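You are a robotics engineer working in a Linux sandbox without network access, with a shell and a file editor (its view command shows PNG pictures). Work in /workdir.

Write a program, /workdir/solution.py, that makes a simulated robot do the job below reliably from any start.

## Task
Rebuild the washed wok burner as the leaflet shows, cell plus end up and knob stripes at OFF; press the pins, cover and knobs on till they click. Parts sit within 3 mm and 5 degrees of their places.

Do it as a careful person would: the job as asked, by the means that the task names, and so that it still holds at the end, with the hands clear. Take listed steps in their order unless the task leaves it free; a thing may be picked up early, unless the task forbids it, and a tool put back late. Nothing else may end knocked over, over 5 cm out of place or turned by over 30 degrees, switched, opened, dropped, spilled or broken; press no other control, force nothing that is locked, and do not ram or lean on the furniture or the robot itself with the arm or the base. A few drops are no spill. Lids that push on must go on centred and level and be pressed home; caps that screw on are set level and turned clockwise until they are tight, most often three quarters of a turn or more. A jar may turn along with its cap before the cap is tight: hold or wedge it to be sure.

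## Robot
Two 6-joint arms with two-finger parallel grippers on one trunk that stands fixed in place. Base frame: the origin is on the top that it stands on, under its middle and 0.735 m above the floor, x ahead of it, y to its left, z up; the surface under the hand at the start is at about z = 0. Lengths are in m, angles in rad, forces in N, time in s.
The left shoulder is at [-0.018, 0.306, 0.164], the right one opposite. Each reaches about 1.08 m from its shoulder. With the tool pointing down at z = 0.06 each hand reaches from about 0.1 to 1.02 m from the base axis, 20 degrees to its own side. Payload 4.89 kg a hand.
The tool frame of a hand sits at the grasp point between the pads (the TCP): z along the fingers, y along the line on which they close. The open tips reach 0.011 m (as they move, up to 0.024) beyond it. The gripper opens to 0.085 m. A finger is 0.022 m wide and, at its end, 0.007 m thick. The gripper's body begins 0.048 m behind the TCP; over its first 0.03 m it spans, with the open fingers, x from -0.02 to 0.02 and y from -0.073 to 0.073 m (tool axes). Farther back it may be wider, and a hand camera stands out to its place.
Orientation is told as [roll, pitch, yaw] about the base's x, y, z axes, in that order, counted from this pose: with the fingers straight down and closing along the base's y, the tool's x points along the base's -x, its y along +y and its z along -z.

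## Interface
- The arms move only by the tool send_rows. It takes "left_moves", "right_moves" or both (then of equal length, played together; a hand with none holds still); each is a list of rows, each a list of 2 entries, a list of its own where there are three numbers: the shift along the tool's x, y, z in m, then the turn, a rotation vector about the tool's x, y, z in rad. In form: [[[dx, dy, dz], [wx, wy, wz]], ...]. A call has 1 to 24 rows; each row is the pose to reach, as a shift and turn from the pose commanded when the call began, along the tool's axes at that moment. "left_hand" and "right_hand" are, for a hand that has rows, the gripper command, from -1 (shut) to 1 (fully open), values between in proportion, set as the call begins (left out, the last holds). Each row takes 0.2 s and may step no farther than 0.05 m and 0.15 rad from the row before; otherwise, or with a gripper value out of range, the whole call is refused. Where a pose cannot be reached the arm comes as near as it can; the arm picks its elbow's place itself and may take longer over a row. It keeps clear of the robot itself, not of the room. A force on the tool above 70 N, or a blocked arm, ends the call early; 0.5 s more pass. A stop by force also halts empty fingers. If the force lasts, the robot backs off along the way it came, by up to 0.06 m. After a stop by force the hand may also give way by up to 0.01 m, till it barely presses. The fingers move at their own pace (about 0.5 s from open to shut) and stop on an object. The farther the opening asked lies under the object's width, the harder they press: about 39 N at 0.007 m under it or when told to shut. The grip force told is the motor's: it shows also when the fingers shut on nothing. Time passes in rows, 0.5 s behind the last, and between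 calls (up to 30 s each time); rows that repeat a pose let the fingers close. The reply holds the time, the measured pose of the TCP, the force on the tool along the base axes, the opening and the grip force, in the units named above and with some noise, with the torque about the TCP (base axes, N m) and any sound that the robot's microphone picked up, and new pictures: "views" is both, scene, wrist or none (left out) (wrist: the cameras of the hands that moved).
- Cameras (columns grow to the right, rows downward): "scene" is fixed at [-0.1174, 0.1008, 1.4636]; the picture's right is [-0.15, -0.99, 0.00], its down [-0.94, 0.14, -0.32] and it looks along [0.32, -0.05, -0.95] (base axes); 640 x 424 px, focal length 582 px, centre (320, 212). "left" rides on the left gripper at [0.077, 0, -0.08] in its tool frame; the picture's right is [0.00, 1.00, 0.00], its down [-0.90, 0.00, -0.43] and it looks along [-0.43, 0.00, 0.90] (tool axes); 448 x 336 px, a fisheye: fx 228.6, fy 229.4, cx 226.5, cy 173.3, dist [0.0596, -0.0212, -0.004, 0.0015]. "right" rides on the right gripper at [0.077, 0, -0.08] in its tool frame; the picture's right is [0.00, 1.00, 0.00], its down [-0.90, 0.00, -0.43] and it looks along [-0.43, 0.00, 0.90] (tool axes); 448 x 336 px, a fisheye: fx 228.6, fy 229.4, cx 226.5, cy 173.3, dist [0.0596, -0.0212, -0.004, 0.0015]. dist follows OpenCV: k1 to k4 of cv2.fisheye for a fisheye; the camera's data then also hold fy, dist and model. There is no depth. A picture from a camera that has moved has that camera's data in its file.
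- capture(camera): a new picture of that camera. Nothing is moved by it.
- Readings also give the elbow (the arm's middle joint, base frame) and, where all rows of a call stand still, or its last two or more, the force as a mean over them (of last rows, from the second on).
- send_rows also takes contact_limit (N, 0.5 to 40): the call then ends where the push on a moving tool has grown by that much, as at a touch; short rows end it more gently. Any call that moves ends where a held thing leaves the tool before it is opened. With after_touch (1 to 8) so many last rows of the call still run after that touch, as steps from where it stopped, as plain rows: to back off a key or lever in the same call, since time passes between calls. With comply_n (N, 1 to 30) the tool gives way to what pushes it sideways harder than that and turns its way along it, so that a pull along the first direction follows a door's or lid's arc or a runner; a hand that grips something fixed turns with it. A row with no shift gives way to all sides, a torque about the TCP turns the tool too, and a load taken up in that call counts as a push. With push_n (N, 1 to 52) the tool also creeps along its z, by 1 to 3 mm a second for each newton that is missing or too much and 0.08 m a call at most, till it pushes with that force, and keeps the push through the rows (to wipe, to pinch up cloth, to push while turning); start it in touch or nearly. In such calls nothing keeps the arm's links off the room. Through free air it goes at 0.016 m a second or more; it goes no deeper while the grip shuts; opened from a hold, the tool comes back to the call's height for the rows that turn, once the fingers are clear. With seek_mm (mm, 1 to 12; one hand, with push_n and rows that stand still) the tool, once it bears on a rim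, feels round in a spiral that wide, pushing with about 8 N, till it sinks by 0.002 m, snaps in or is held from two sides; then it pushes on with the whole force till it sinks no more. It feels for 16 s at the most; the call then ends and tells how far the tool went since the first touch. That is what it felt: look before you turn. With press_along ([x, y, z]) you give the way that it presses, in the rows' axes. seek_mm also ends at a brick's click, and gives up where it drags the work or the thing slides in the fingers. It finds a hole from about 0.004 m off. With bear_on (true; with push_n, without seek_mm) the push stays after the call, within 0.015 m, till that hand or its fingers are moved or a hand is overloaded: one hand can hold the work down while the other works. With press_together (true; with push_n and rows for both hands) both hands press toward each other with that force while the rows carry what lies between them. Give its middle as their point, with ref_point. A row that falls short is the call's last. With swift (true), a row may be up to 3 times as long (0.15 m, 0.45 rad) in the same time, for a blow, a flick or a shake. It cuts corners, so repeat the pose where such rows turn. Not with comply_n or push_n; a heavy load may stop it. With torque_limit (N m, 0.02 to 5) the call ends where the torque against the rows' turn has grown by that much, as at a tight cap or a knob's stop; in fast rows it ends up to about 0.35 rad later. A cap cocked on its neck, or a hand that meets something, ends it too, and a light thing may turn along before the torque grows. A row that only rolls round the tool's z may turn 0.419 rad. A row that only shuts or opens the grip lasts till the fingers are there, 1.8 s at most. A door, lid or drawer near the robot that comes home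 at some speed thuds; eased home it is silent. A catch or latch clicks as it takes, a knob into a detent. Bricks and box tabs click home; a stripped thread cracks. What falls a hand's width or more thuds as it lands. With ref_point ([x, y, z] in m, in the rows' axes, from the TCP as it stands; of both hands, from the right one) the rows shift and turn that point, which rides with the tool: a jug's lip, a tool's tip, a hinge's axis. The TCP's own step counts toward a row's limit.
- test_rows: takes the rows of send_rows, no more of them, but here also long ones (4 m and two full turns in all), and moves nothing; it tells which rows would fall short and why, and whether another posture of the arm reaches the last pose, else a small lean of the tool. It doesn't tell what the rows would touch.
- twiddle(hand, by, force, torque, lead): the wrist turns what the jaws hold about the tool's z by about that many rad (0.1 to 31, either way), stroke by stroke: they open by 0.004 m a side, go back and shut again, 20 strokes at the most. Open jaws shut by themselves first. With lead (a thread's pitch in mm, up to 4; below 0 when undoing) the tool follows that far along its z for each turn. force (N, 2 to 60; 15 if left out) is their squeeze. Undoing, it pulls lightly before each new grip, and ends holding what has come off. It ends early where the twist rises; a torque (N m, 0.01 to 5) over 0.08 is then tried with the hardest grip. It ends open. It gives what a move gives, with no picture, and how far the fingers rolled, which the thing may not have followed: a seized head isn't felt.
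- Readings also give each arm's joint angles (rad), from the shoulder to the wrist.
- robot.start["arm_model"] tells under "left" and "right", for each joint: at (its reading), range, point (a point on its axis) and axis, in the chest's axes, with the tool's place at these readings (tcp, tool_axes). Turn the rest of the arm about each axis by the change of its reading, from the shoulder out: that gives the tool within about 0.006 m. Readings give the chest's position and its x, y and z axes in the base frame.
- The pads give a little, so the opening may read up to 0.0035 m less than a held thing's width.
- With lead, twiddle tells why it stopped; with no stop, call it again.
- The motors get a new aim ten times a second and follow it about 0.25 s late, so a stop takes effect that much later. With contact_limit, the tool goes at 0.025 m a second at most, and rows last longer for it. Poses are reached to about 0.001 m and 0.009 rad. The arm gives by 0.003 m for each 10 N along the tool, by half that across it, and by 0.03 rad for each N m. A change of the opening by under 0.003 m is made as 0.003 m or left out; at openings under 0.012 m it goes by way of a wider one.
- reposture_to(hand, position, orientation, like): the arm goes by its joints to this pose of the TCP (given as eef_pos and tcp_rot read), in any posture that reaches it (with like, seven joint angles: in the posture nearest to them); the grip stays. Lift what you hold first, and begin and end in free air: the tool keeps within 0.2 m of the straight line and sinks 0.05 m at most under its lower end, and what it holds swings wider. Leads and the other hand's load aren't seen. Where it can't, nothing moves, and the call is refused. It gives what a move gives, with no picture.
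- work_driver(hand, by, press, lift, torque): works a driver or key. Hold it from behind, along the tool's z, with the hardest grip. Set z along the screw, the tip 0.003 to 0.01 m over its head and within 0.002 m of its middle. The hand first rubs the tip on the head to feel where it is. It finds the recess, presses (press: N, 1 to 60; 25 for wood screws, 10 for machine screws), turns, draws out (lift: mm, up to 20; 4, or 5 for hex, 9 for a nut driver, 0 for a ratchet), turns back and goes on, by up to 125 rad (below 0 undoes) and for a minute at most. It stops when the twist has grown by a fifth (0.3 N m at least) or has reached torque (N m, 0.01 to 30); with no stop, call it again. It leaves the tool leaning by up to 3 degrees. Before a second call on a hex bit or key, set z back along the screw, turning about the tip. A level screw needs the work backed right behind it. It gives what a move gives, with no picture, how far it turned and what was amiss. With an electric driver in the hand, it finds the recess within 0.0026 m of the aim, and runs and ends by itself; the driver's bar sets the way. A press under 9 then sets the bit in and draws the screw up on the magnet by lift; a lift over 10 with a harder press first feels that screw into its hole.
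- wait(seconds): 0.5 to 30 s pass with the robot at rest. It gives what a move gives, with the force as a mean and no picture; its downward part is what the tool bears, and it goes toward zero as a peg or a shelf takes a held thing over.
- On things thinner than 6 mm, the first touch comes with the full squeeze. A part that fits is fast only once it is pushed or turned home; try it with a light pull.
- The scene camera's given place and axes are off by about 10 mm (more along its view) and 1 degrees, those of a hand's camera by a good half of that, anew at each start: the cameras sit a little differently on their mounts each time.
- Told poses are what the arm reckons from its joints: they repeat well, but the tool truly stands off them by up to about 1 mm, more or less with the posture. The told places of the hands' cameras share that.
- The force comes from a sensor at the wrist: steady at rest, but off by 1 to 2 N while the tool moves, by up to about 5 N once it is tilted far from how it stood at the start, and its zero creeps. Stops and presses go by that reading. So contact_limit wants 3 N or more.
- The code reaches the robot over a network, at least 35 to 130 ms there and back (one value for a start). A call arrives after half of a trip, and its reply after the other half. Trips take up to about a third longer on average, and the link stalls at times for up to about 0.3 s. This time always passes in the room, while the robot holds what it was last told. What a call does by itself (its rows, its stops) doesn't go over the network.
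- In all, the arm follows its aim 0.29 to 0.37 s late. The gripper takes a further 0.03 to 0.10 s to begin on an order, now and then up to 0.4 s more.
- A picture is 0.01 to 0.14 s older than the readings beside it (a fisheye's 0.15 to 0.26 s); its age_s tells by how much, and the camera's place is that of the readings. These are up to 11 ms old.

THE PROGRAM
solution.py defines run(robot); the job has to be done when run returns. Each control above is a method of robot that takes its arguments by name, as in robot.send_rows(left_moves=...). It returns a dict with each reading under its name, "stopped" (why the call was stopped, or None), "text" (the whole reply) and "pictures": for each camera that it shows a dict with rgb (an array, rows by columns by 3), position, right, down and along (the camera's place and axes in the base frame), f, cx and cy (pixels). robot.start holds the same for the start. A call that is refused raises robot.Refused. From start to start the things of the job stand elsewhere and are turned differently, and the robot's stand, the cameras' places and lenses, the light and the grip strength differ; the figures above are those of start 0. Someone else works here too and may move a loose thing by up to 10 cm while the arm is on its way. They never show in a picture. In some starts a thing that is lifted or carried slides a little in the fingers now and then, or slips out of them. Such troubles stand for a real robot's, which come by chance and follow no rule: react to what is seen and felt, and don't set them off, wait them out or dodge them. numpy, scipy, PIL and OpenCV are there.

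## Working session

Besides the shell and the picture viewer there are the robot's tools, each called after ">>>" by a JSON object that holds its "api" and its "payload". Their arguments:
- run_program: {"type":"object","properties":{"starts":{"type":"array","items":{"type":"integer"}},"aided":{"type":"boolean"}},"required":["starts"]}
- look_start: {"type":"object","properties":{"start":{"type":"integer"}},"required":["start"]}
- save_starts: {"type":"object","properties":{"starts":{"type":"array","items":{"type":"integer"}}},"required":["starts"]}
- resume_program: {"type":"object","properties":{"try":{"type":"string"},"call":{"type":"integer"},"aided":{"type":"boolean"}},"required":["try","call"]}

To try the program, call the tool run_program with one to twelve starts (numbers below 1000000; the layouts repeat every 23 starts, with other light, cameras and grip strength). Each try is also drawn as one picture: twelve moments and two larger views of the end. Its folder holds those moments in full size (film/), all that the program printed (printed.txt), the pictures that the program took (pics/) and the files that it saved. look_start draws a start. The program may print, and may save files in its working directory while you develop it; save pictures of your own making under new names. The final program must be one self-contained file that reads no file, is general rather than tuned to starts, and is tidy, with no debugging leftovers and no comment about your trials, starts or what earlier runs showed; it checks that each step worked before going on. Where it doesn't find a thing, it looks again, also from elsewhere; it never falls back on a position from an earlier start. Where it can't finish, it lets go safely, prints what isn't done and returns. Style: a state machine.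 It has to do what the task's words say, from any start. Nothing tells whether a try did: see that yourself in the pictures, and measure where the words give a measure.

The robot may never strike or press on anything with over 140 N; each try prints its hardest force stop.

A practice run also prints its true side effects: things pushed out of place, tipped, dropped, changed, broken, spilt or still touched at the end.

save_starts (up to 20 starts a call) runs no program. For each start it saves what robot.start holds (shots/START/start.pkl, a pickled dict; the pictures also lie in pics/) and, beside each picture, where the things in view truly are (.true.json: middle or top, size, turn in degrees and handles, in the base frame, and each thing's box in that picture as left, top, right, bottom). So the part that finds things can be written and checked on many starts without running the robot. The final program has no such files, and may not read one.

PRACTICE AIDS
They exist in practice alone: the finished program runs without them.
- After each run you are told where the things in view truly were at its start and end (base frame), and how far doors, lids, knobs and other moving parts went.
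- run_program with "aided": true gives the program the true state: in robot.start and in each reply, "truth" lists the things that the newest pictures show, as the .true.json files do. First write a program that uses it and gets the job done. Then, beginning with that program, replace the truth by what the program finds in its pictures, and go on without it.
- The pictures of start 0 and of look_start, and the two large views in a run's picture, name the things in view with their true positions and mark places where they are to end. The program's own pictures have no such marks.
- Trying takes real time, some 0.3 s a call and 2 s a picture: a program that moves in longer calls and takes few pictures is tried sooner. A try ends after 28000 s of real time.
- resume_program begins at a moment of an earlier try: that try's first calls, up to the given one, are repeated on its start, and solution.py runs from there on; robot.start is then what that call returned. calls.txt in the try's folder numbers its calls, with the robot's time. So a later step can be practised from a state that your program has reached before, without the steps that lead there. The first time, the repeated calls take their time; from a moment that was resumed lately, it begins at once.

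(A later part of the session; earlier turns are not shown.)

```bash
cd /workdir && cat src/a_core.py src/b_motion.py
```

```text
"""Rebuilds the wok burner as its leaflet shows.

A state machine finds the case and the parts with the hand cameras, then takes each part in the
leaflet's order: look, grip, measure it in the hand, seat it by force, let go, check.
"""
import itertools
import math
from dataclasses import dataclass

import cv2
import numpy as np
from scipy.ndimage import maximum_filter
from scipy.spatial.transform import Rotation

MM = 0.001
TURN = 2 * math.pi
UP = np.array([0.0, 0.0, 1.0])
HANDS = ('left', 'right')
OTHER = {'left': 'right', 'right': 'left'}


# ---------------------------------------------------------------- poses (4 x 4 matrices)

def shift(x=0.0, y=0.0, z=0.0):
    pose = np.eye(4)
    pose[:3, 3] = x, y, z
    return pose


def turn(axis, angle):
    """A turn about the x (0), y (1) or z (2) axis."""
    i, j = (axis + 1) % 3, (axis + 2) % 3
    pose = np.eye(4)
    pose[i, i] = pose[j, j] = math.cos(angle)
    pose[j, i], pose[i, j] = math.sin(angle), -math.sin(angle)
    return pose


def twist(vector):
    """The pose for a shift (first three numbers) and a rotation vector (last three)."""
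    pose = shift(*vector[:3])
    pose[:3, :3] = cv2.Rodrigues(np.array(vector[3:6], float))[0]
    return pose


def between(a, b):
    """Shift and rotation vector that lead from pose a to pose b, in the axes of a."""
    step = inverse(a) @ b
    return step[:3, 3], Rotation.from_matrix(step[:3, :3]).as_rotvec()


def inverse(pose):
    result = np.eye(4)
    result[:3, :3] = pose[:3, :3].T
    result[:3, 3] = -pose[:3, :3].T @ pose[:3, 3]
    return result


def carry(pose, points):
    return np.asarray(points, float) @ pose[:3, :3].T + pose[:3, 3]


def norm(vectors):
    vectors = np.asarray(vectors, float)
    return np.sqrt((vectors * vectors).sum(-1))


def unit(vectors):
    return vectors / (norm(vectors)[..., None] + 1e-12)


def heading(pose):
    return math.atan2(pose[1, 0], pose[0, 0])


def tilt(pose):
    return math.acos(np.clip(pose[2, 2], -1, 1))


def wrap(angle):
    return (angle + math.pi) % TURN - math.pi


DOWN = turn(1, math.pi)


# ---------------------------------------------------------------- kinematics

BASE = np.array([0.06, 0.42, 0.164])
UPPER, FORE, WRIST, SIDE, HAND = 0.425, 0.392, 0.100, 0.134, 0.242
MIRROR = {'left': np.eye(4), 'right': np.diag([1.0, -1.0, 1.0, 1.0])}
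JOINT_LOW = np.array([-2.9, -1.6, 0.2, -1.1, 0.35, -2.98])
JOINT_HIGH = np.array([2.9, 1.9, 2.82, 4.7, 2.8, 2.98])


def link_frames(hand, q):
    """Frames of the shoulder, the upper arm, the forearm, the wrist and the tool."""
    shoulder = MIRROR[hand] @ shift(*BASE) @ turn(2, -q[0])
    upper = shoulder @ turn(1, q[1])
    fore = upper @ shift(z=UPPER) @ turn(1, q[2])
    wrist = fore @ shift(z=FORE) @ turn(1, -q[3])
    tool = (wrist @ shift(WRIST, -SIDE) @ turn(0, q[4] - math.pi / 2) @ turn(2, q[5])
            @ DOWN @ shift(z=HAND) @ MIRROR[hand])
    return shoulder, upper, fore, wrist, tool


def tool_pose(hand, q):
    return link_frames(hand, q)[-1]


def joints_for(hand, pose):
    """The elbow-up joint angles for a tool pose, or None where it is out of reach."""
    pose = MIRROR[hand] @ pose @ MIRROR[hand]
    x, y, z = pose[:3, 3] - pose[:3, 2] * HAND - BASE
    radius = math.hypot(x, y)
    if radius < SIDE + 0.02:
        return None
    pan = -math.atan2(y, x) - math.asin(SIDE / radius)
    local = turn(2, pan) @ pose @ DOWN
    pitch = math.atan2(local[0, 2], local[2, 2])
    ahead = math.sqrt(radius ** 2 - SIDE ** 2) - WRIST * math.cos(pitch)
    z += WRIST * math.sin(pitch)
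    cosine = (ahead ** 2 + z ** 2 - UPPER ** 2 - FORE ** 2) / (2 * UPPER * FORE)
    if abs(cosine) >= 1:
        return None
    elbow = math.acos(cosine)
    lift = math.atan2(ahead, z) - math.atan2(FORE * math.sin(elbow), UPPER + FORE * cosine)
    q = np.array([pan, lift, elbow, lift + elbow - pitch,
                  math.acos(np.clip(local[1, 2], -1, 1)), math.atan2(local[1, 0], local[1, 1])])
    return q if np.all((q > JOINT_LOW) & (q < JOINT_HIGH)) else None


# ---------------------------------------------------------------- the robot's body as balls

def balls(a, b, radius, count):
    return [[*point, radius] for point in np.linspace(a, b, count)]


ARM_BALLS = [np.array(link) * MM for link in (
    balls((0, 0, -100), (0, 0, 20), 62, 4),
    balls((0, -38, 0), (0, -158, 0), 61, 4) + balls((0, -138, 50), (0, -138, 400), 52, 9),
    balls((0, -27, 0), (0, -147, 0), 57, 4) + balls((0, -7, 60), (0, -7, 390), 42, 9),
    balls((0, 13, 0), (0, -127, 0), 42, 5) + balls((20, -134, 0), (110, -134, 0), 42, 3))]
ARM_ROOT, ARM_WRIST, ARM_END = 17, 30, 38
PALM_BALLS = np.array(
    balls((0, 0, -262), (0, 0, -170), 42, 4) + balls((0, 0, -145), (0, 0, -115), 39, 2)
    + balls((0, -25, -68), (0, 25, -68), 22, 3) + balls((-42, -8, -93), (-42, 8, -93), 16, 2)
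    + balls((-42, 0, -108), (50, 0, -108), 17, 2) + balls((72, 0, -98), (84, 0, -97), 19, 2)) * MM
TRUNK_BALLS = np.array(
    balls((0, 0, 0), (0, 0, 0), 52, 1) + balls((0, 0, 40), (0, 0, 70), 35, 2)
    + balls((-60, 0, 95), (68, 0, 95), 31, 6) + balls((-15, 0, 130), (-100, 0, 800), 35, 18)
    + balls((-100, -50, 850), (-100, 50, 850), 100, 2)) * MM


def fingertip(width):
    """How far the fingertips reach beyond the TCP at this opening."""
    return 0.0248 - 2.5 * (width - 0.012) ** 2


def finger_balls(width):
    side, tip = width / 2 / MM, fingertip(width) / MM
    finger = [ball for x in (-8, 0, 8) for ball in
              balls((x, side + 3.5, tip - 3.5), (x, side + 3.5, tip - 34), 3.5, 5)
              + balls((x, side + 9, tip - 10), (x, side + 9, tip - 34), 3.7, 4)]
    for x in (-7, 7):
        finger += balls((x, side + 10, tip - 46), (x, side + 20, tip - 54), 12, 2)
        finger += balls((x, side + 22, tip - 62), (x, 40 + side / 3, -68), 14, 2)
        finger += balls((x * 1.6, side + 4, tip - 49), (x * 1.6, 9 + side / 3, -50), 9, 2)
    finger = np.array(finger) * MM
    return np.vstack([finger, finger * [1, -1, 1, 1]])


def placed(pose, some_balls):
    return np.column_stack([carry(pose, some_balls[:, :3]), some_balls[:, 3]])


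def body_balls(hand, q, tool_balls):
    return np.vstack([placed(frame, link) for frame, link
                      in zip(link_frames(hand, q), ARM_BALLS + [tool_balls])])


def ball_gap(a, b):
    squares = (a[:, :3] ** 2).sum(1)[:, None] + (b[:, :3] ** 2).sum(1) - 2 * a[:, :3] @ b[:, :3].T
    return (np.sqrt(np.maximum(squares, 0)) - a[:, 3:] - b[:, 3]).min()


# ---------------------------------------------------------------- things as boxes and tubes

def box(low, high):
    """A solid: its pose, its half sizes and, for a tube, the middle radius of its wall."""
    low, high = np.array(low) * MM, np.array(high) * MM
    return shift(*(low + high) / 2), (high - low) / 2, -1.0


def tube(inner, outer, bottom, top, x=0, y=0):
    wall = (outer - inner) / 2 if inner else outer
    return (shift(x * MM, y * MM, (bottom + top) / 2 * MM),
            np.array([wall, wall, (top - bottom) / 2]) * MM, (outer - wall) * MM)


def moved(pose, solids):
    return [(pose @ place, half, middle) for place, half, middle in solids]


class Solids:
    """Answers distance and line-of-sight questions for many solids at once."""

    def __init__(self, solids):
        back = np.array([inverse(solid[0]) for solid in solids])
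        self.axes, self.offset = back[:, :3, :3].reshape(-1, 3).T, back[:, :3, 3]
        self.half = np.array([solid[1] for solid in solids])
        self.middle = np.array([solid[2] for solid in solids])
        self.round = self.middle >= 0

    def local(self, points):
        return (points @ self.axes).reshape(len(points), -1, 3) + self.offset

    def distance(self, points):
        local = np.abs(self.local(points))
        radial = np.abs(np.hypot(local[..., 0], local[..., 1]) - self.middle)
        local[..., 0] = np.where(self.round, radial, local[..., 0])
        local[:, self.round, 1] = -1
        over = local - self.half
        return (norm(np.maximum(over, 0)) + np.minimum(over.max(-1), 0)).min(1)

    def gap(self, some_balls):
        return (self.distance(some_balls[:, :3]) - some_balls[:, 3]).min()

    def hide(self, points, eye):
        """Which of the points can't be seen from the eye."""
        start = self.local(points)
        ray = self.local(eye[None]) - start + 1e-9
        half = self.half - 0.3 * MM
        near = np.minimum((-half - start) / ray, (half - start) / ray)
        far = np.maximum((-half - start) / ray, (half - start) / ray)
        enter = np.maximum(np.where(self.round, near[..., 2], near.max(-1)), 0)
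        leave = np.minimum(np.where(self.round, far[..., 2], far.min(-1)), 1)
        start, ray = start[..., :2], ray[..., :2]
        closest = np.clip(-(start * ray).sum(-1) / (ray * ray).sum(-1), enter, leave)
        radii = [norm(start + ray * t[..., None]) for t in (closest, enter, leave)]
        in_wall = ((radii[0] < self.middle + half[:, 0])
                   & (np.maximum(radii[1], radii[2]) > self.middle - half[:, 0]))
        return ((enter < leave) & (in_wall | ~self.round)).any(1)


# ---------------------------------------------------------------- moving the arms

OPEN = 0.085
OWN_GAP = 0.034
TRAVEL_GAP = 0.02


class Trouble(Exception):
    """A step did not work out; the state machine decides what to try next."""


class Arms:
    """Plans and runs the arms' moves and keeps their latest readings."""

    def __init__(self, robot):
        self.robot = robot
        self.reply = robot.start
        self.load = {hand: np.zeros((0, 4)) for hand in HANDS}
        self.random = np.random.default_rng(0)

    def pose(self, hand):
        pose = shift(*self.reply[hand + '_eef_pos'])
        pose[:3, :3] = Rotation.from_euler('xyz', self.reply[hand + '_tcp_rot']).as_matrix()
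        return pose @ DOWN

    def joints(self, hand):
        return np.delete(np.array(self.reply[hand + '_joint angles']), 2)

    def width(self, hand):
        return self.reply[hand + '_width']

    def force(self, hand):
        return np.array(self.reply[hand + '_wrist_force'])

    def tool_balls(self, hand, width=None):
        fingers = finger_balls(self.width(hand) if width is None else width)
        return np.vstack([PALM_BALLS, fingers, self.load[hand]])

    def balls(self, hand):
        return body_balls(hand, self.joints(hand), self.tool_balls(hand))

    def gauge(self, hand, solids, tool_balls=None, other_joints=None):
        """A function of joint angles: the gap to the solids, and the spare gap to the robot."""
        other = OTHER[hand]
        tool_balls = self.tool_balls(hand) if tool_balls is None else tool_balls
        other_joints = self.joints(other) if other_joints is None else other_joints
        others = body_balls(other, other_joints, self.tool_balls(other))
        others = np.vstack([others, TRUNK_BALLS - [0, 0, 0, 0.008]])

        def gaps(q):
            body = body_balls(hand, q, tool_balls)
            own = min(ball_gap(body[ARM_WRIST:], body[:ARM_ROOT]), ball_gap(body[4:], others))
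            return solids.gap(body[8:]), own - OWN_GAP
        return gaps

    def route(self, hand, goal, gaps):
        """Joint waypoints from here to the goal that keep clear, or None."""
        start = self.joints(hand)
        least = np.minimum(np.minimum(gaps(start), gaps(goal)) - 0.004, [TRAVEL_GAP, 0])

        def clear(path):
            steps = spread(path, 0.04)
            return all(np.all(gaps(q) >= least) for q in steps[::5] + steps)

        def raised(q, height):
            return joints_for(hand, shift(z=height) @ tool_pose(hand, q))

        if clear([start, goal]):
            return [start, goal]
        tops = [tool_pose(hand, q)[2, 3] for q in (start, goal)]
        for height in (0, 0.04, 0.1, 0.2):
            path = [start, raised(start, max(tops) + height - tops[0]),
                    raised(goal, max(tops) + height - tops[1]), goal]
            if all(q is not None for q in path) and clear(path):
                return path
        for attempt in range(300):
            vias = [start + (goal - start) * share + self.detour(0.2 + attempt / 400)
                    for share in ((0.5,), (0.1, 0.9))[attempt % 2]]
            path = [start, *np.clip(vias, JOINT_LOW, JOINT_HIGH), goal]
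            if clear(path):
                return path
        return None

    def detour(self, size):
        """A random change of the joints that keeps the tool's lean."""
        pan, lift, elbow = self.random.normal(0, size, 3)
        return np.array([pan, lift, elbow, lift + elbow, 0, 0])

    def rows(self, hand, poses):
        here = self.pose(hand)
        return [[part.tolist() for part in between(here, pose)] for pose in poses]

    def reaches(self, hand, poses):
        """Asks the robot whether it can pass through these poses."""
        poses = [poses[i] for i in np.unique(np.linspace(0, len(poses) - 1, 24).round().astype(int))]
        try:
            reply = self.robot.test_rows(**{hand + '_moves': self.rows(hand, poses)})
        except self.robot.Refused:
            return False
        return 'every row' in reply['text']

    def send(self, hand, poses, width=None, **options):
        """Runs the poses as rows and tells why they were stopped, if they were."""
        if width is not None:
            options[hand + '_hand'] = float(np.clip(2 * width / OPEN - 1, -1, 1))
        for first in range(0, len(poses), 24):
            options[hand + '_moves'] = self.rows(hand, poses[first:first + 24])
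            try:
                self.reply = self.robot.send_rows(**options)
            except self.robot.Refused as refusal:
                raise Trouble(f'a move was refused: {refusal}') from refusal
            if self.reply['stopped']:
                return self.reply['stopped']
            if 'out of reach' in self.reply['text']:
                return 'out of reach'
        return None

    def line(self, hand, goal, step=0.04, rest=1, **options):
        """Moves the tool straight to a pose."""
        here = self.pose(hand)
        move, spin = between(here, goal)
        count = max(1, math.ceil(max(norm(move) / step, norm(spin) / 0.13)))
        poses = [here @ twist(np.r_[move, spin] * i / count) for i in range(1, count + 1)]
        return self.send(hand, poses + [goal] * rest, **options)

    def grip(self, hand, width, rest=3):
        return self.send(hand, [self.pose(hand)] * rest, width=width)

    def follow(self, hand, path, rest=2, **options):
        """Moves the arm along joint waypoints, setting off and arriving gently."""
        offset = self.pose(hand) @ inverse(tool_pose(hand, path[0]))
        fine = [offset @ tool_pose(hand, q) for q in spread(path, 0.008)]
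        steps = [between(a, b) for a, b in zip(fine, fine[1:])]
        way = np.cumsum([0] + [max(norm(move) / 0.04, norm(spin) / 0.13) for move, spin in steps])
        marks = np.linspace(0.35, way[-1] - 0.3, math.ceil(way[-1] + 0.35)) if way[-1] > 0.7 else []
        poses = [fine[i] for i in np.searchsorted(way, marks)]
        return self.send(hand, poses + [fine[-1]] * (rest + 1), **options)


def spread(path, step):
    """The joint path with points no farther apart than the step."""
    points = [path[0]]
    for a, b in zip(path, path[1:]):
        points += list(np.linspace(a, b, math.ceil(np.abs(b - a).max() / step) + 1)[1:])
    return points
```

```bash
cd /workdir && cat src/c_models.py src/d_parts.py
```

```text
# ---------------------------------------------------------------- edge models (sizes in mm)
# An edge sample is five vectors: its place, its direction, the normals of its two faces and,
# in the fifth, whether it shows when both faces are turned to the eye.

def edge_samples(points, tangents, first, second, sharp):
    vectors = np.broadcast_arrays(np.asarray(points) * MM, tangents, first, second, float(sharp))
    return np.stack(vectors, -2).reshape(-1, 5, 3)


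def straight(a, b, first, second, step=4):
    a, b = np.array(a, float), np.array(b, float)
    count = int(np.clip(norm(b - a) / step, 2, 24))
    points = a + (b - a) * ((np.arange(count) + 0.5) / count)[:, None]
    return edge_samples(points, unit(b - a), np.array(first), np.array(second), True)


def turned(profile, x=0, y=0):
    """Edges of a round body; the (radius, height) profile runs with the material on its left."""
    profile = np.array(profile, float)
    steps = np.diff(profile, axis=0)
    normals = unit(steps[:, ::-1] * [1, -1])

    def around(pairs, angles):
        radius, height = np.reshape(pairs, (-1, 2)).T[:, :, None]
        return np.stack(np.broadcast_arrays(radius * np.cos(angles), radius * np.sin(angles), height), -1)

    edges = []
    for corner, first, second in zip(profile[1:], normals, normals[1:]):
        angles = np.linspace(0, TURN, int(np.clip(corner[0] * 2, 10, 90)), endpoint=False)
        edges.append(edge_samples(around(corner, angles) + [x, y, 0], around((1, 0), angles + TURN / 4),
                                  around(first, angles), around(second, angles), first @ second < 0.8))
    angles = np.linspace(0, TURN, 48, endpoint=False)
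    for corner, step, normal in zip(profile, steps, normals):
        if normal[0] > 0.3:
            count = math.ceil(norm(step) / 3.5)
            points = corner + step * ((np.arange(count) + 0.5) / count)[:, None]
            edges.append(edge_samples(around(points, angles) + [x, y, 0], around(unit(step), angles),
                                      around(normal, angles - TURN / 96),
                                      around(normal, angles + TURN / 96), False))
    return np.vstack(edges)


def slab(outline, near, far):
    """Edges of a plate between two values of y; its (x, z) outline runs anticlockwise."""
    corners = np.insert(np.array(outline, float), 1, 0, axis=1)
    following = np.roll(corners, -1, 0)
    normals = unit((following - corners)[:, ::-1] * [1, 0, -1])
    across = np.array([0.0, 1.0, 0.0])
    edges = []
    for a, b, normal, before in zip(corners, following, normals, np.roll(normals, 1, 0)):
        edges += [straight(a + across * near, b + across * near, normal, -across),
                  straight(a + across * far, b + across * far, normal, across),
                  straight(a + across * near, a + across * far, normal, before)]
    return np.vstack(edges)


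def block(low, high):
    (x0, y0, z0), (x1, y1, z1) = low, high
    return slab([(x0, z0), (x1, z0), (x1, z1), (x0, z1)], y0, y1)


def edges_moved(pose, edges):
    result = edges.copy()
    result[:, :4] = edges[:, :4] @ pose[:3, :3].T
    result[:, 0] += pose[:3, 3]
    return result


class Model:
    """The shape of a thing: edges to match in pictures and solids to keep clear of."""

    def __init__(self, edges, solids):
        self.edges, self.solids = np.vstack(edges), solids
        self.bulk = Solids(solids)
        low, high = self.edges[:, 0].min(0), self.edges[:, 0].max(0)
        self.middle, self.size = (low + high) / 2, norm(high - low) / 2

    def outline(self, eye):
        """The edges seen from an eye given in the thing's frame, and which of them are contours."""
        sight = eye - self.edges[:, 0]
        first, second = ((self.edges[:, face] * sight).sum(1) > 0 for face in (2, 3))
        shown = np.flatnonzero((first != second) | (first & (self.edges[:, 4, 0] > 0)))
        shown = shown[~self.bulk.hide(self.edges[shown, 0], eye)]
        return self.edges[shown, 0], self.edges[shown, 1], (first != second)[shown]


# ---------------------------------------------------------------- the things of the job (mm)
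# The case's frame stands on the table under the brass post, with x from the knobs to the burner.

DECK = 70.5
SOCKETS = ((-19, 58.6), (-19, -58.6))
SPINDLES = ((-157, -15), (-157, -92))
WELL = (-152, 98)
SLOTS = [turn(2, k * TURN / 5) for k in range(5)]
RACK = [(0, 48 * k) for k in range(-2, 3)]
HOLDERS = ((-86, 100), (-86, 50))
STANDS = ((-176, 100), (-176, 28))


def case_model():
    corners = [(125, 135, DECK), (-195, 135, DECK), (-195, -135, DECK), (125, -135, DECK)]
    edges = [straight(a, b, UP, unit(np.cross(np.subtract(b, a), UP)))
             for a, b in zip(corners, corners[1:] + corners[:1])]
    edges += [turned([(119, DECK), (118, DECK), (118, 100), (108, 100), (108, 99)]),
              turned([(13, DECK), (12, DECK), (12, 98.5), (0, 98.5)]),
              turned([(22, DECK), (20.8, DECK), (20.8, 71.4), (17.2, 71.4), (17.2, 71)], *WELL)]
    solids = [box((-195, -135, 0), (125, 135, DECK)), tube(108, 118, DECK, 100), tube(0, 12, DECK, 98.5)]
    for place in SOCKETS:
        edges.append(turned([(9, DECK), (7.5, DECK), (7.5, 82), (3.6, 82), (3.6, 81.9)], *place))
        solids.append(tube(0, 7.5, DECK, 82, *place))
    for place in SPINDLES:
        edges.append(turned([(13, DECK), (12, DECK), (12, 78), (3.9, 78), (3.9, 95.4), (0, 95.4)], *place))
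        solids += [tube(0, 12, DECK, 78, *place), tube(0, 3.9, DECK, 95.4, *place)]
    for slot, side in itertools.product(SLOTS, (-1, 1)):
        y, inward = 3.5 * side, (0, -side, 0)
        edges.append(edges_moved(slot, np.vstack([
            straight((109, y, 100), (117, y, 100), UP, inward, 2),
            straight((108, y, 91), (108, y, 99), (-1, 0, 0), inward, 2),
            straight((118, y, 91), (118, y, 99), (1, 0, 0), inward, 2)])))
    return Model(edges, solids)


def mat_model():
    blocks = [((-214, -135, 0), (66, 135, 8))] + [((x - 4, -114, 8), (x + 4, 114, 22)) for x in (1.5, 30.5)]
    edges = [block(*corners) for corners in blocks]
    edges += [turned([(9, 8), (8.4, 8), (8.4, 22), (3.4, 22), (3.4, 21.9)], *place) for place in HOLDERS]
    solids = [box(*corners) for corners in blocks] + [tube(0, 8.4, 8, 22, *place) for place in HOLDERS]
    return Model(edges, solids + [tube(0, 20, 8, 15, *place) for place in STANDS])


def leaflet_model():
    corners = [(0, 205, 5), (0, -205, 5), (150, -205, 265), (150, 205, 265)]
    front = unit(np.array([-260.0, 0, 150]))
    edges = [straight(a, b, front, -front) for a, b in zip(corners, corners[1:] + corners[:1])]
    return Model(edges, moved(turn(1, math.pi / 6), [box((-8, -220, -20), (120, 220, 310))]))


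def knob_model():
    stripe = [straight((3, y, 24), (17, y, 24), UP, UP, 1.5) for y in (-2, 2)]
    return Model([turned([(0, 0), (18.9, 0), (18.9, 23.4), (18.3, 24), (0, 24)])] + stripe * 2,
                 [tube(0, 18.6, 0, 24)])


CASE, MAT, LEAFLET = case_model(), mat_model(), leaflet_model()
PIN = Model([turned([(0, 0), (2.5, 0), (2.5, 10), (5.9, 10), (5.9, 33), (3.5, 36), (1.5, 36), (1.5, 43), (0, 43)])],
            [tube(0, 2.5, 0, 10), tube(0, 5.9, 10, 33), tube(0, 1.5, 33, 43)])
PAN = Model([turned([(72.3, 0), (106, 0), (106, 3), (76.4, 3), (76.4, 20), (72.3, 20), (72.3, 0), (73, 0)])],
            [tube(72.3, 106, 0, 3), tube(72.3, 76.4, 0, 20)])
HEAD = Model([turned([(13, 0), (49.8, 0), (49.8, 22), (34.5, 22), (34.5, 25), (31, 25), (31, 22), (17.3, 22),
                      (17.3, 44), (13, 44), (13, 0), (14, 0)])],
             [tube(13, 49.8, 0, 22), tube(31, 34.5, 22, 25), tube(13, 17.3, 22, 44)])
RING = Model([turned([(36.2, 0), (51.8, 0), (51.8, 16), (36.2, 16), (36.2, 0), (37, 0)])], [tube(36.2, 51.8, 0, 16)])
BURNER = Model([turned([(0, 0), (12, 0), (12, 8), (19.9, 8), (19.9, 18.8), (14, 21), (0, 22)])],
               [tube(0, 12, 0, 8), tube(0, 19.9, 8, 19), tube(0, 13, 19, 21)])
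ARM = Model([slab([(-35.6, 45.6), (-16.3, 37.6), (-8.2, 11.3), (13.8, 11.3), (13.8, 24), (24.8, 24), (24.8, 11.3),
                   (36, 11.3), (36, 64), (25, 68.2), (-35.6, 52)], -3, 3)],
            [box((-8, -3, 11.3), (13.8, 3, 24)), box((24.8, -3, 11.3), (36, 3, 64)), box((-12, -3, 24), (36, 3, 58)),
             box((-35.6, -3, 45.6), (-12, 3, 52)), box((12, -3, 58), (34, 3, 64.5))])
CELL = Model([turned([(0, 0), (16.4, 0), (16.4, 58.7), (15.6, 59.5), (4.6, 59.5), (4.6, 61), (0, 61)]),
              turned([(16.4, 42.5), (16.4, 42.6), (16.3, 42.6)])], [tube(0, 16.2, 0, 59.5)])
COVER = Model([turned([(0, 0), (21.3, 0), (21.3, 18.3), (15, 20.2), (0, 21)])], [tube(0, 21.3, 0, 18.5)])
BEZEL = Model([turned([(12.7, 0), (23.8, 0), (23.8, 9), (12.7, 9), (12.7, 0), (13, 0)])], [tube(12.7, 23.8, 0, 9)])
KNOB = knob_model()


def seats(places, height):
    return [shift(x * MM, y * MM, height * MM) for x, y in places]


@dataclass(eq=False)
class Kind:
    """What the program knows of one kind of part; lengths in mm."""
    name: str
    model: Model
    colour: str           # what it looks like in the slice at the height below
    level: float
    seats: list           # where it belongs, in the case's frame
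    entry: float          # how far it goes in from the first place where it can catch
    thickness: float      # between the pads
    band: tuple           # from which height to which the pads may hold it
    wall: float = 0       # how far from its axis the pads hold it
    round: bool = True
    topples: bool = False
    press: float = 0      # the push in N that clicks it home


MIDDLE = [(0, 0)]
KINDS = [
    Kind('drip pan', PAN, 'blue', 2, seats(MIDDLE, DECK), 30, 4.2, (5, 20), wall=74.3),
    Kind('white spark pin', PIN, 'speck', 22, seats(SOCKETS[:1], 72), 10, 12, (21, 33), topples=True, press=25),
    Kind('copper flame sensor', PIN, 'copper', 22, seats(SOCKETS[1:], 72), 10, 12, (21, 33), topples=True, press=25),
    Kind('burner head', HEAD, None, 22, seats(MIDDLE, DECK), 28, 35, (28, 44)),
    Kind('flame ring', RING, 'brass', 16, seats(MIDDLE, DECK + 22), 4, 16, (5, 16), wall=43.3),
    Kind('centre burner', BURNER, 'brass', 18.8, seats(MIDDLE, DECK + 36), 8, 40, (9, 19)),
    Kind('support arm', ARM, 'dark', 48, [slot @ shift(93.7 * MM, 0, 64 * MM) for slot in SLOTS],
         25, 6, (42, 64), wall=17, round=False, topples=True),
    Kind('cell', CELL, 'red', 25, seats([WELL], 25), 46, 33, (48, 59), topples=True),
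    Kind('cell cover', COVER, 'dark', 18.3, seats([WELL], 71), 14, 43, (7, 18), press=25),
    Kind('bezel', BEZEL, None, 9, seats(SPINDLES, DECK), 8, 48, (1.5, 9)),
    Kind('knob', KNOB, 'dark', 24, seats(SPINDLES, 80), 15, 38, (8, 24), round=False, press=25)]
```

```bash
cd /workdir && cat src/e_vision.py
```

```text
# ---------------------------------------------------------------- pictures

def ramp(values, low, high):
    return np.clip((values - low) / (high - low), 0, 1)


def sample(image, pixels):
    pixels = np.asarray(pixels, np.float32)
    flat = pixels.reshape(-1, pixels.shape[-2], 2)
    values = cv2.remap(image, flat, None, cv2.INTER_LINEAR, borderMode=cv2.BORDER_REPLICATE)
    return values.reshape(pixels.shape[:-1] + image.shape[2:])


def grain(image, floor):
    """Edge directions as doubled angles, near length 1 wherever the edge is above the floor."""
    dx, dy = (cv2.Sobel(image, -1, *order, scale=1 / 8) for order in ((1, 0), (0, 1)))
    xx, yy, xy = (dx * dx).mean(2), (dy * dy).mean(2), (dx * dy).mean(2)
    return np.dstack([xx - yy, 2 * xy]) / (xx + yy + floor ** 2)[..., None]


def doubled(directions):
    x, y = directions[..., 0], directions[..., 1]
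    return np.stack([x * x - y * y, 2 * x * y], -1)


class View:
    """A hand camera's picture, with white balance and exposure taken out."""

    def __init__(self, picture, hand, mounts, robot_balls):
        self.hand, self.mounts, self.robot_balls = hand, mounts, robot_balls
        self.told = shift(*picture['position'])
        axes = np.column_stack([picture[axis] for axis in ('right', 'down', 'along')])
        self.told[:3, :3] = Rotation.from_matrix(axes).as_matrix()
        self.focal = np.array([picture['f'], picture['fy']])
        self.centre = np.array([picture['cx'], picture['cy']])
        self.bend = [*picture['dist'][::-1], 1]
        image = cv2.GaussianBlur(picture['rgb'].astype(np.float32), (0, 0), 0.7)
        some = image[::4, ::4].reshape(-1, 3)
        level = some.mean(1)
        pale = some[(level > np.percentile(level, 55)) & (level < np.percentile(level, 90))]
        self.image = image / np.median(pale, 0)
        self.grain = grain(self.image, 0.018)
        self.depth, self.depth_mount = None, None

    @property
    def pose(self):
        return self.told @ self.mounts[self.hand]

    @property
    def eye(self):
        return self.pose[:3, 3]

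    def project(self, points):
        local = carry(inverse(self.pose), points)
        radius = norm(local[..., :2]) + 1e-12
        angle = np.arctan2(radius, local[..., 2])
        scale = angle * np.polyval(self.bend, np.minimum(angle, 1.3) ** 2) / radius
        return self.centre + self.focal * local[..., :2] * scale[..., None]

    def robot_depth(self):
        """For every other pixel, how far off the robot's own body is."""
        if self.depth_mount is not self.mounts[self.hand]:
            rows, columns = self.image.shape[:2]
            flat = (np.dstack(np.meshgrid(np.arange(0, columns, 2), np.arange(0, rows, 2)))
                    - self.centre) / self.focal
            angles = np.linspace(0, 1.3, 50)
            angle = np.interp(norm(flat), angles * np.polyval(self.bend, angles ** 2), angles)
            rays = np.dstack([unit(flat) * np.sin(angle)[..., None], np.cos(angle)])
            rays = rays.astype(np.float32)
            self.depth = np.where(norm(flat) < 1.1, 9, 0).astype(np.float32)
            for *centre, radius in placed(inverse(self.pose), self.robot_balls):
                distance, radius = norm(centre), radius + 1.2 * MM
                if centre[2] > 0 and distance > radius + 0.01:
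                    hit = rays @ np.float32(centre) > math.sqrt(distance ** 2 - radius ** 2)
                    self.depth[hit & (self.depth > distance - radius)] = distance - radius
            self.depth_mount = self.mounts[self.hand]
        return self.depth

    def sees(self, points):
        """The points' pixels, and which of them are in the picture and not behind the robot."""
        pixels = self.project(points)
        limit = np.array(self.image.shape[1::-1]) - 4
        inside = np.all((pixels > 3) & (pixels < limit), -1)
        cells = (np.clip(pixels, 0, limit) / 2 + 0.5).astype(int)
        return pixels, inside & (self.robot_depth()[cells[..., 1], cells[..., 0]] > norm(points - self.eye))

    def outline(self, model, pose, hiders=None):
        """A thing's visible edge points, their pixels, normals and pixel shifts per metre."""
        points, tangents, contour = model.outline(carry(inverse(pose), self.eye))
        points, tangents = carry(pose, points), tangents @ pose[:3, :3].T
        pixels, seen = self.sees(points)
        if hiders is not None and seen.any():
            seen[seen] = ~hiders.hide(points[seen], self.eye)
        points, pixels, tangents, contour = points[seen], pixels[seen], tangents[seen], contour[seen]
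        slopes = (self.project(points[:, None] + 1e-5 * np.eye(3)) - pixels[:, None]) / 1e-5
        normals = unit(np.einsum('ni,nij->nj', tangents, slopes))[:, ::-1] * [1, -1]
        return points, pixels, normals, slopes, contour

    def nearest_edges(self, pixels, normals, reach):
        """How far along each normal an edge lies, and how strong it is."""
        offsets = np.arange(-reach - 1, reach + 1.1, 0.5)
        line = pixels[:, None] + normals[:, None] * offsets[:, None]
        values = sample(self.image, line)
        slope = norm(values[:, 2:] - values[:, :-2]) / math.sqrt(3)
        before, middle, after, offsets = slope[:, :-2], slope[:, 1:-1], slope[:, 2:], offsets[2:-2]
        aligned = (sample(self.grain, line[:, 2:-2]) * doubled(normals)[:, None]).sum(-1)
        peaks = np.where((middle >= before) & (middle > after) & (aligned > 0.15), middle, 0)
        pick = np.arange(len(pixels)), np.argmax(np.sqrt(peaks) * np.exp(-(offsets / reach) ** 2), 1)
        bend = np.minimum(before[pick] - 2 * middle[pick] + after[pick], -1e-6)
        fine = np.clip((before[pick] - after[pick]) / bend, -1, 1) / 4
        return offsets[pick[1]] + fine, peaks[pick]


def nudged(pose, pivot, change):
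    """The pose after a shift and a turn about a pivot, both along the base's axes."""
    return shift(*pivot) @ twist(change) @ shift(*-pivot) @ pose


def fit(model, pose, views, slack, hiders=None, reaches=(5, 3, 2, 1.5), axes=None, calibrate=False):
    """Moves a pose until the model's edges lie on those in the views.

    slack tells how far the pose may be off: in m along, then in rad about, the given axes.
    With calibrate, the mount of the views' camera is fitted too.
    """
    axes = np.eye(3) if axes is None else axes
    both = np.kron(np.eye(2), axes)
    stiffness = 1 / np.r_[slack, [5 * MM] * 3, [0.012] * 3][:12 if calibrate else 6] ** 2
    total = np.zeros(len(stiffness))
    for reach in reaches:
        pivot = carry(pose, model.middle)
        rows, misses, weights = [], [], []
        for view in views:
            points, pixels, normals, slopes, contour = view.outline(model, pose, hiders)
            if len(points) < 6:
                continue
            miss, strength = view.nearest_edges(pixels, normals, reach)
            pull = np.einsum('nij,nj->ni', slopes, normals)
            row = np.hstack([pull, np.cross(points - pivot, pull)]) @ both
            if calibrate:
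                camera = np.hstack([pull, np.cross(points - view.eye, pull)])
                row = np.hstack([row, -camera @ np.kron(np.eye(2), view.pose[:3, :3])])
            rows.append(row)
            misses.append(miss)
            weights.append(ramp(strength, 0.005, 0.05) * np.where(contour | (reach < 2.5), 1, 0.4))
        if not rows:
            break
        rows, misses, weights = np.vstack(rows), np.hstack(misses), np.hstack(weights)
        step = np.zeros(len(stiffness))
        for width in np.array([0.8, 0.5, 0.3, 0.25]) * reach:
            trust = weights / (1 + ((misses - rows @ step) / width) ** 2)
            step = np.linalg.solve(rows.T * trust @ rows + np.diag(stiffness),
                                   rows.T @ (trust * misses) - stiffness * total)
        total += step
        pose = nudged(pose, pivot, both @ step[:6])
        if calibrate:
            views[0].mounts[views[0].hand] = views[0].mounts[views[0].hand] @ twist(step[6:])
    return pose


def match(model, pose, views, hiders=None):
    """The share of a thing's visible edges that the views bear out."""
    found = looked = 0
    for view in views:
        _, pixels, normals, _, contour = view.outline(model, pose, hiders)
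        if len(pixels) >= 6:
            miss, strength = view.nearest_edges(pixels, normals, 2)
            weight = np.where(contour, 1, 0.3)
            found += (weight * ramp(strength, 0.005, 0.025) * ramp(-np.abs(miss), -1.5, -0.7)).sum()
            looked += weight.sum()
    return found / (looked + 10)


def best_shift(model, pose, views, shifts, hiders=None):
    """Tries small shifts of a pose; gives the best one's score and pose."""
    scores, looked = np.zeros(len(shifts)), 10
    for view in views:
        _, pixels, normals, slopes, contour = view.outline(model, pose, hiders)
        if len(pixels) >= 6:
            every = slice(None, None, len(pixels) // 120 + 1)
            tried = pixels[every] + np.einsum('ki,nij->knj', shifts, slopes[every])
            weight = np.where(contour[every], 1, 0.3)
            scores += (sample(view.grain, tried) * doubled(normals[every])).sum(-1) @ weight
            looked += weight.sum()
    best = np.argmax(scores)
    return scores[best] / looked, shift(*shifts[best]) @ pose
```

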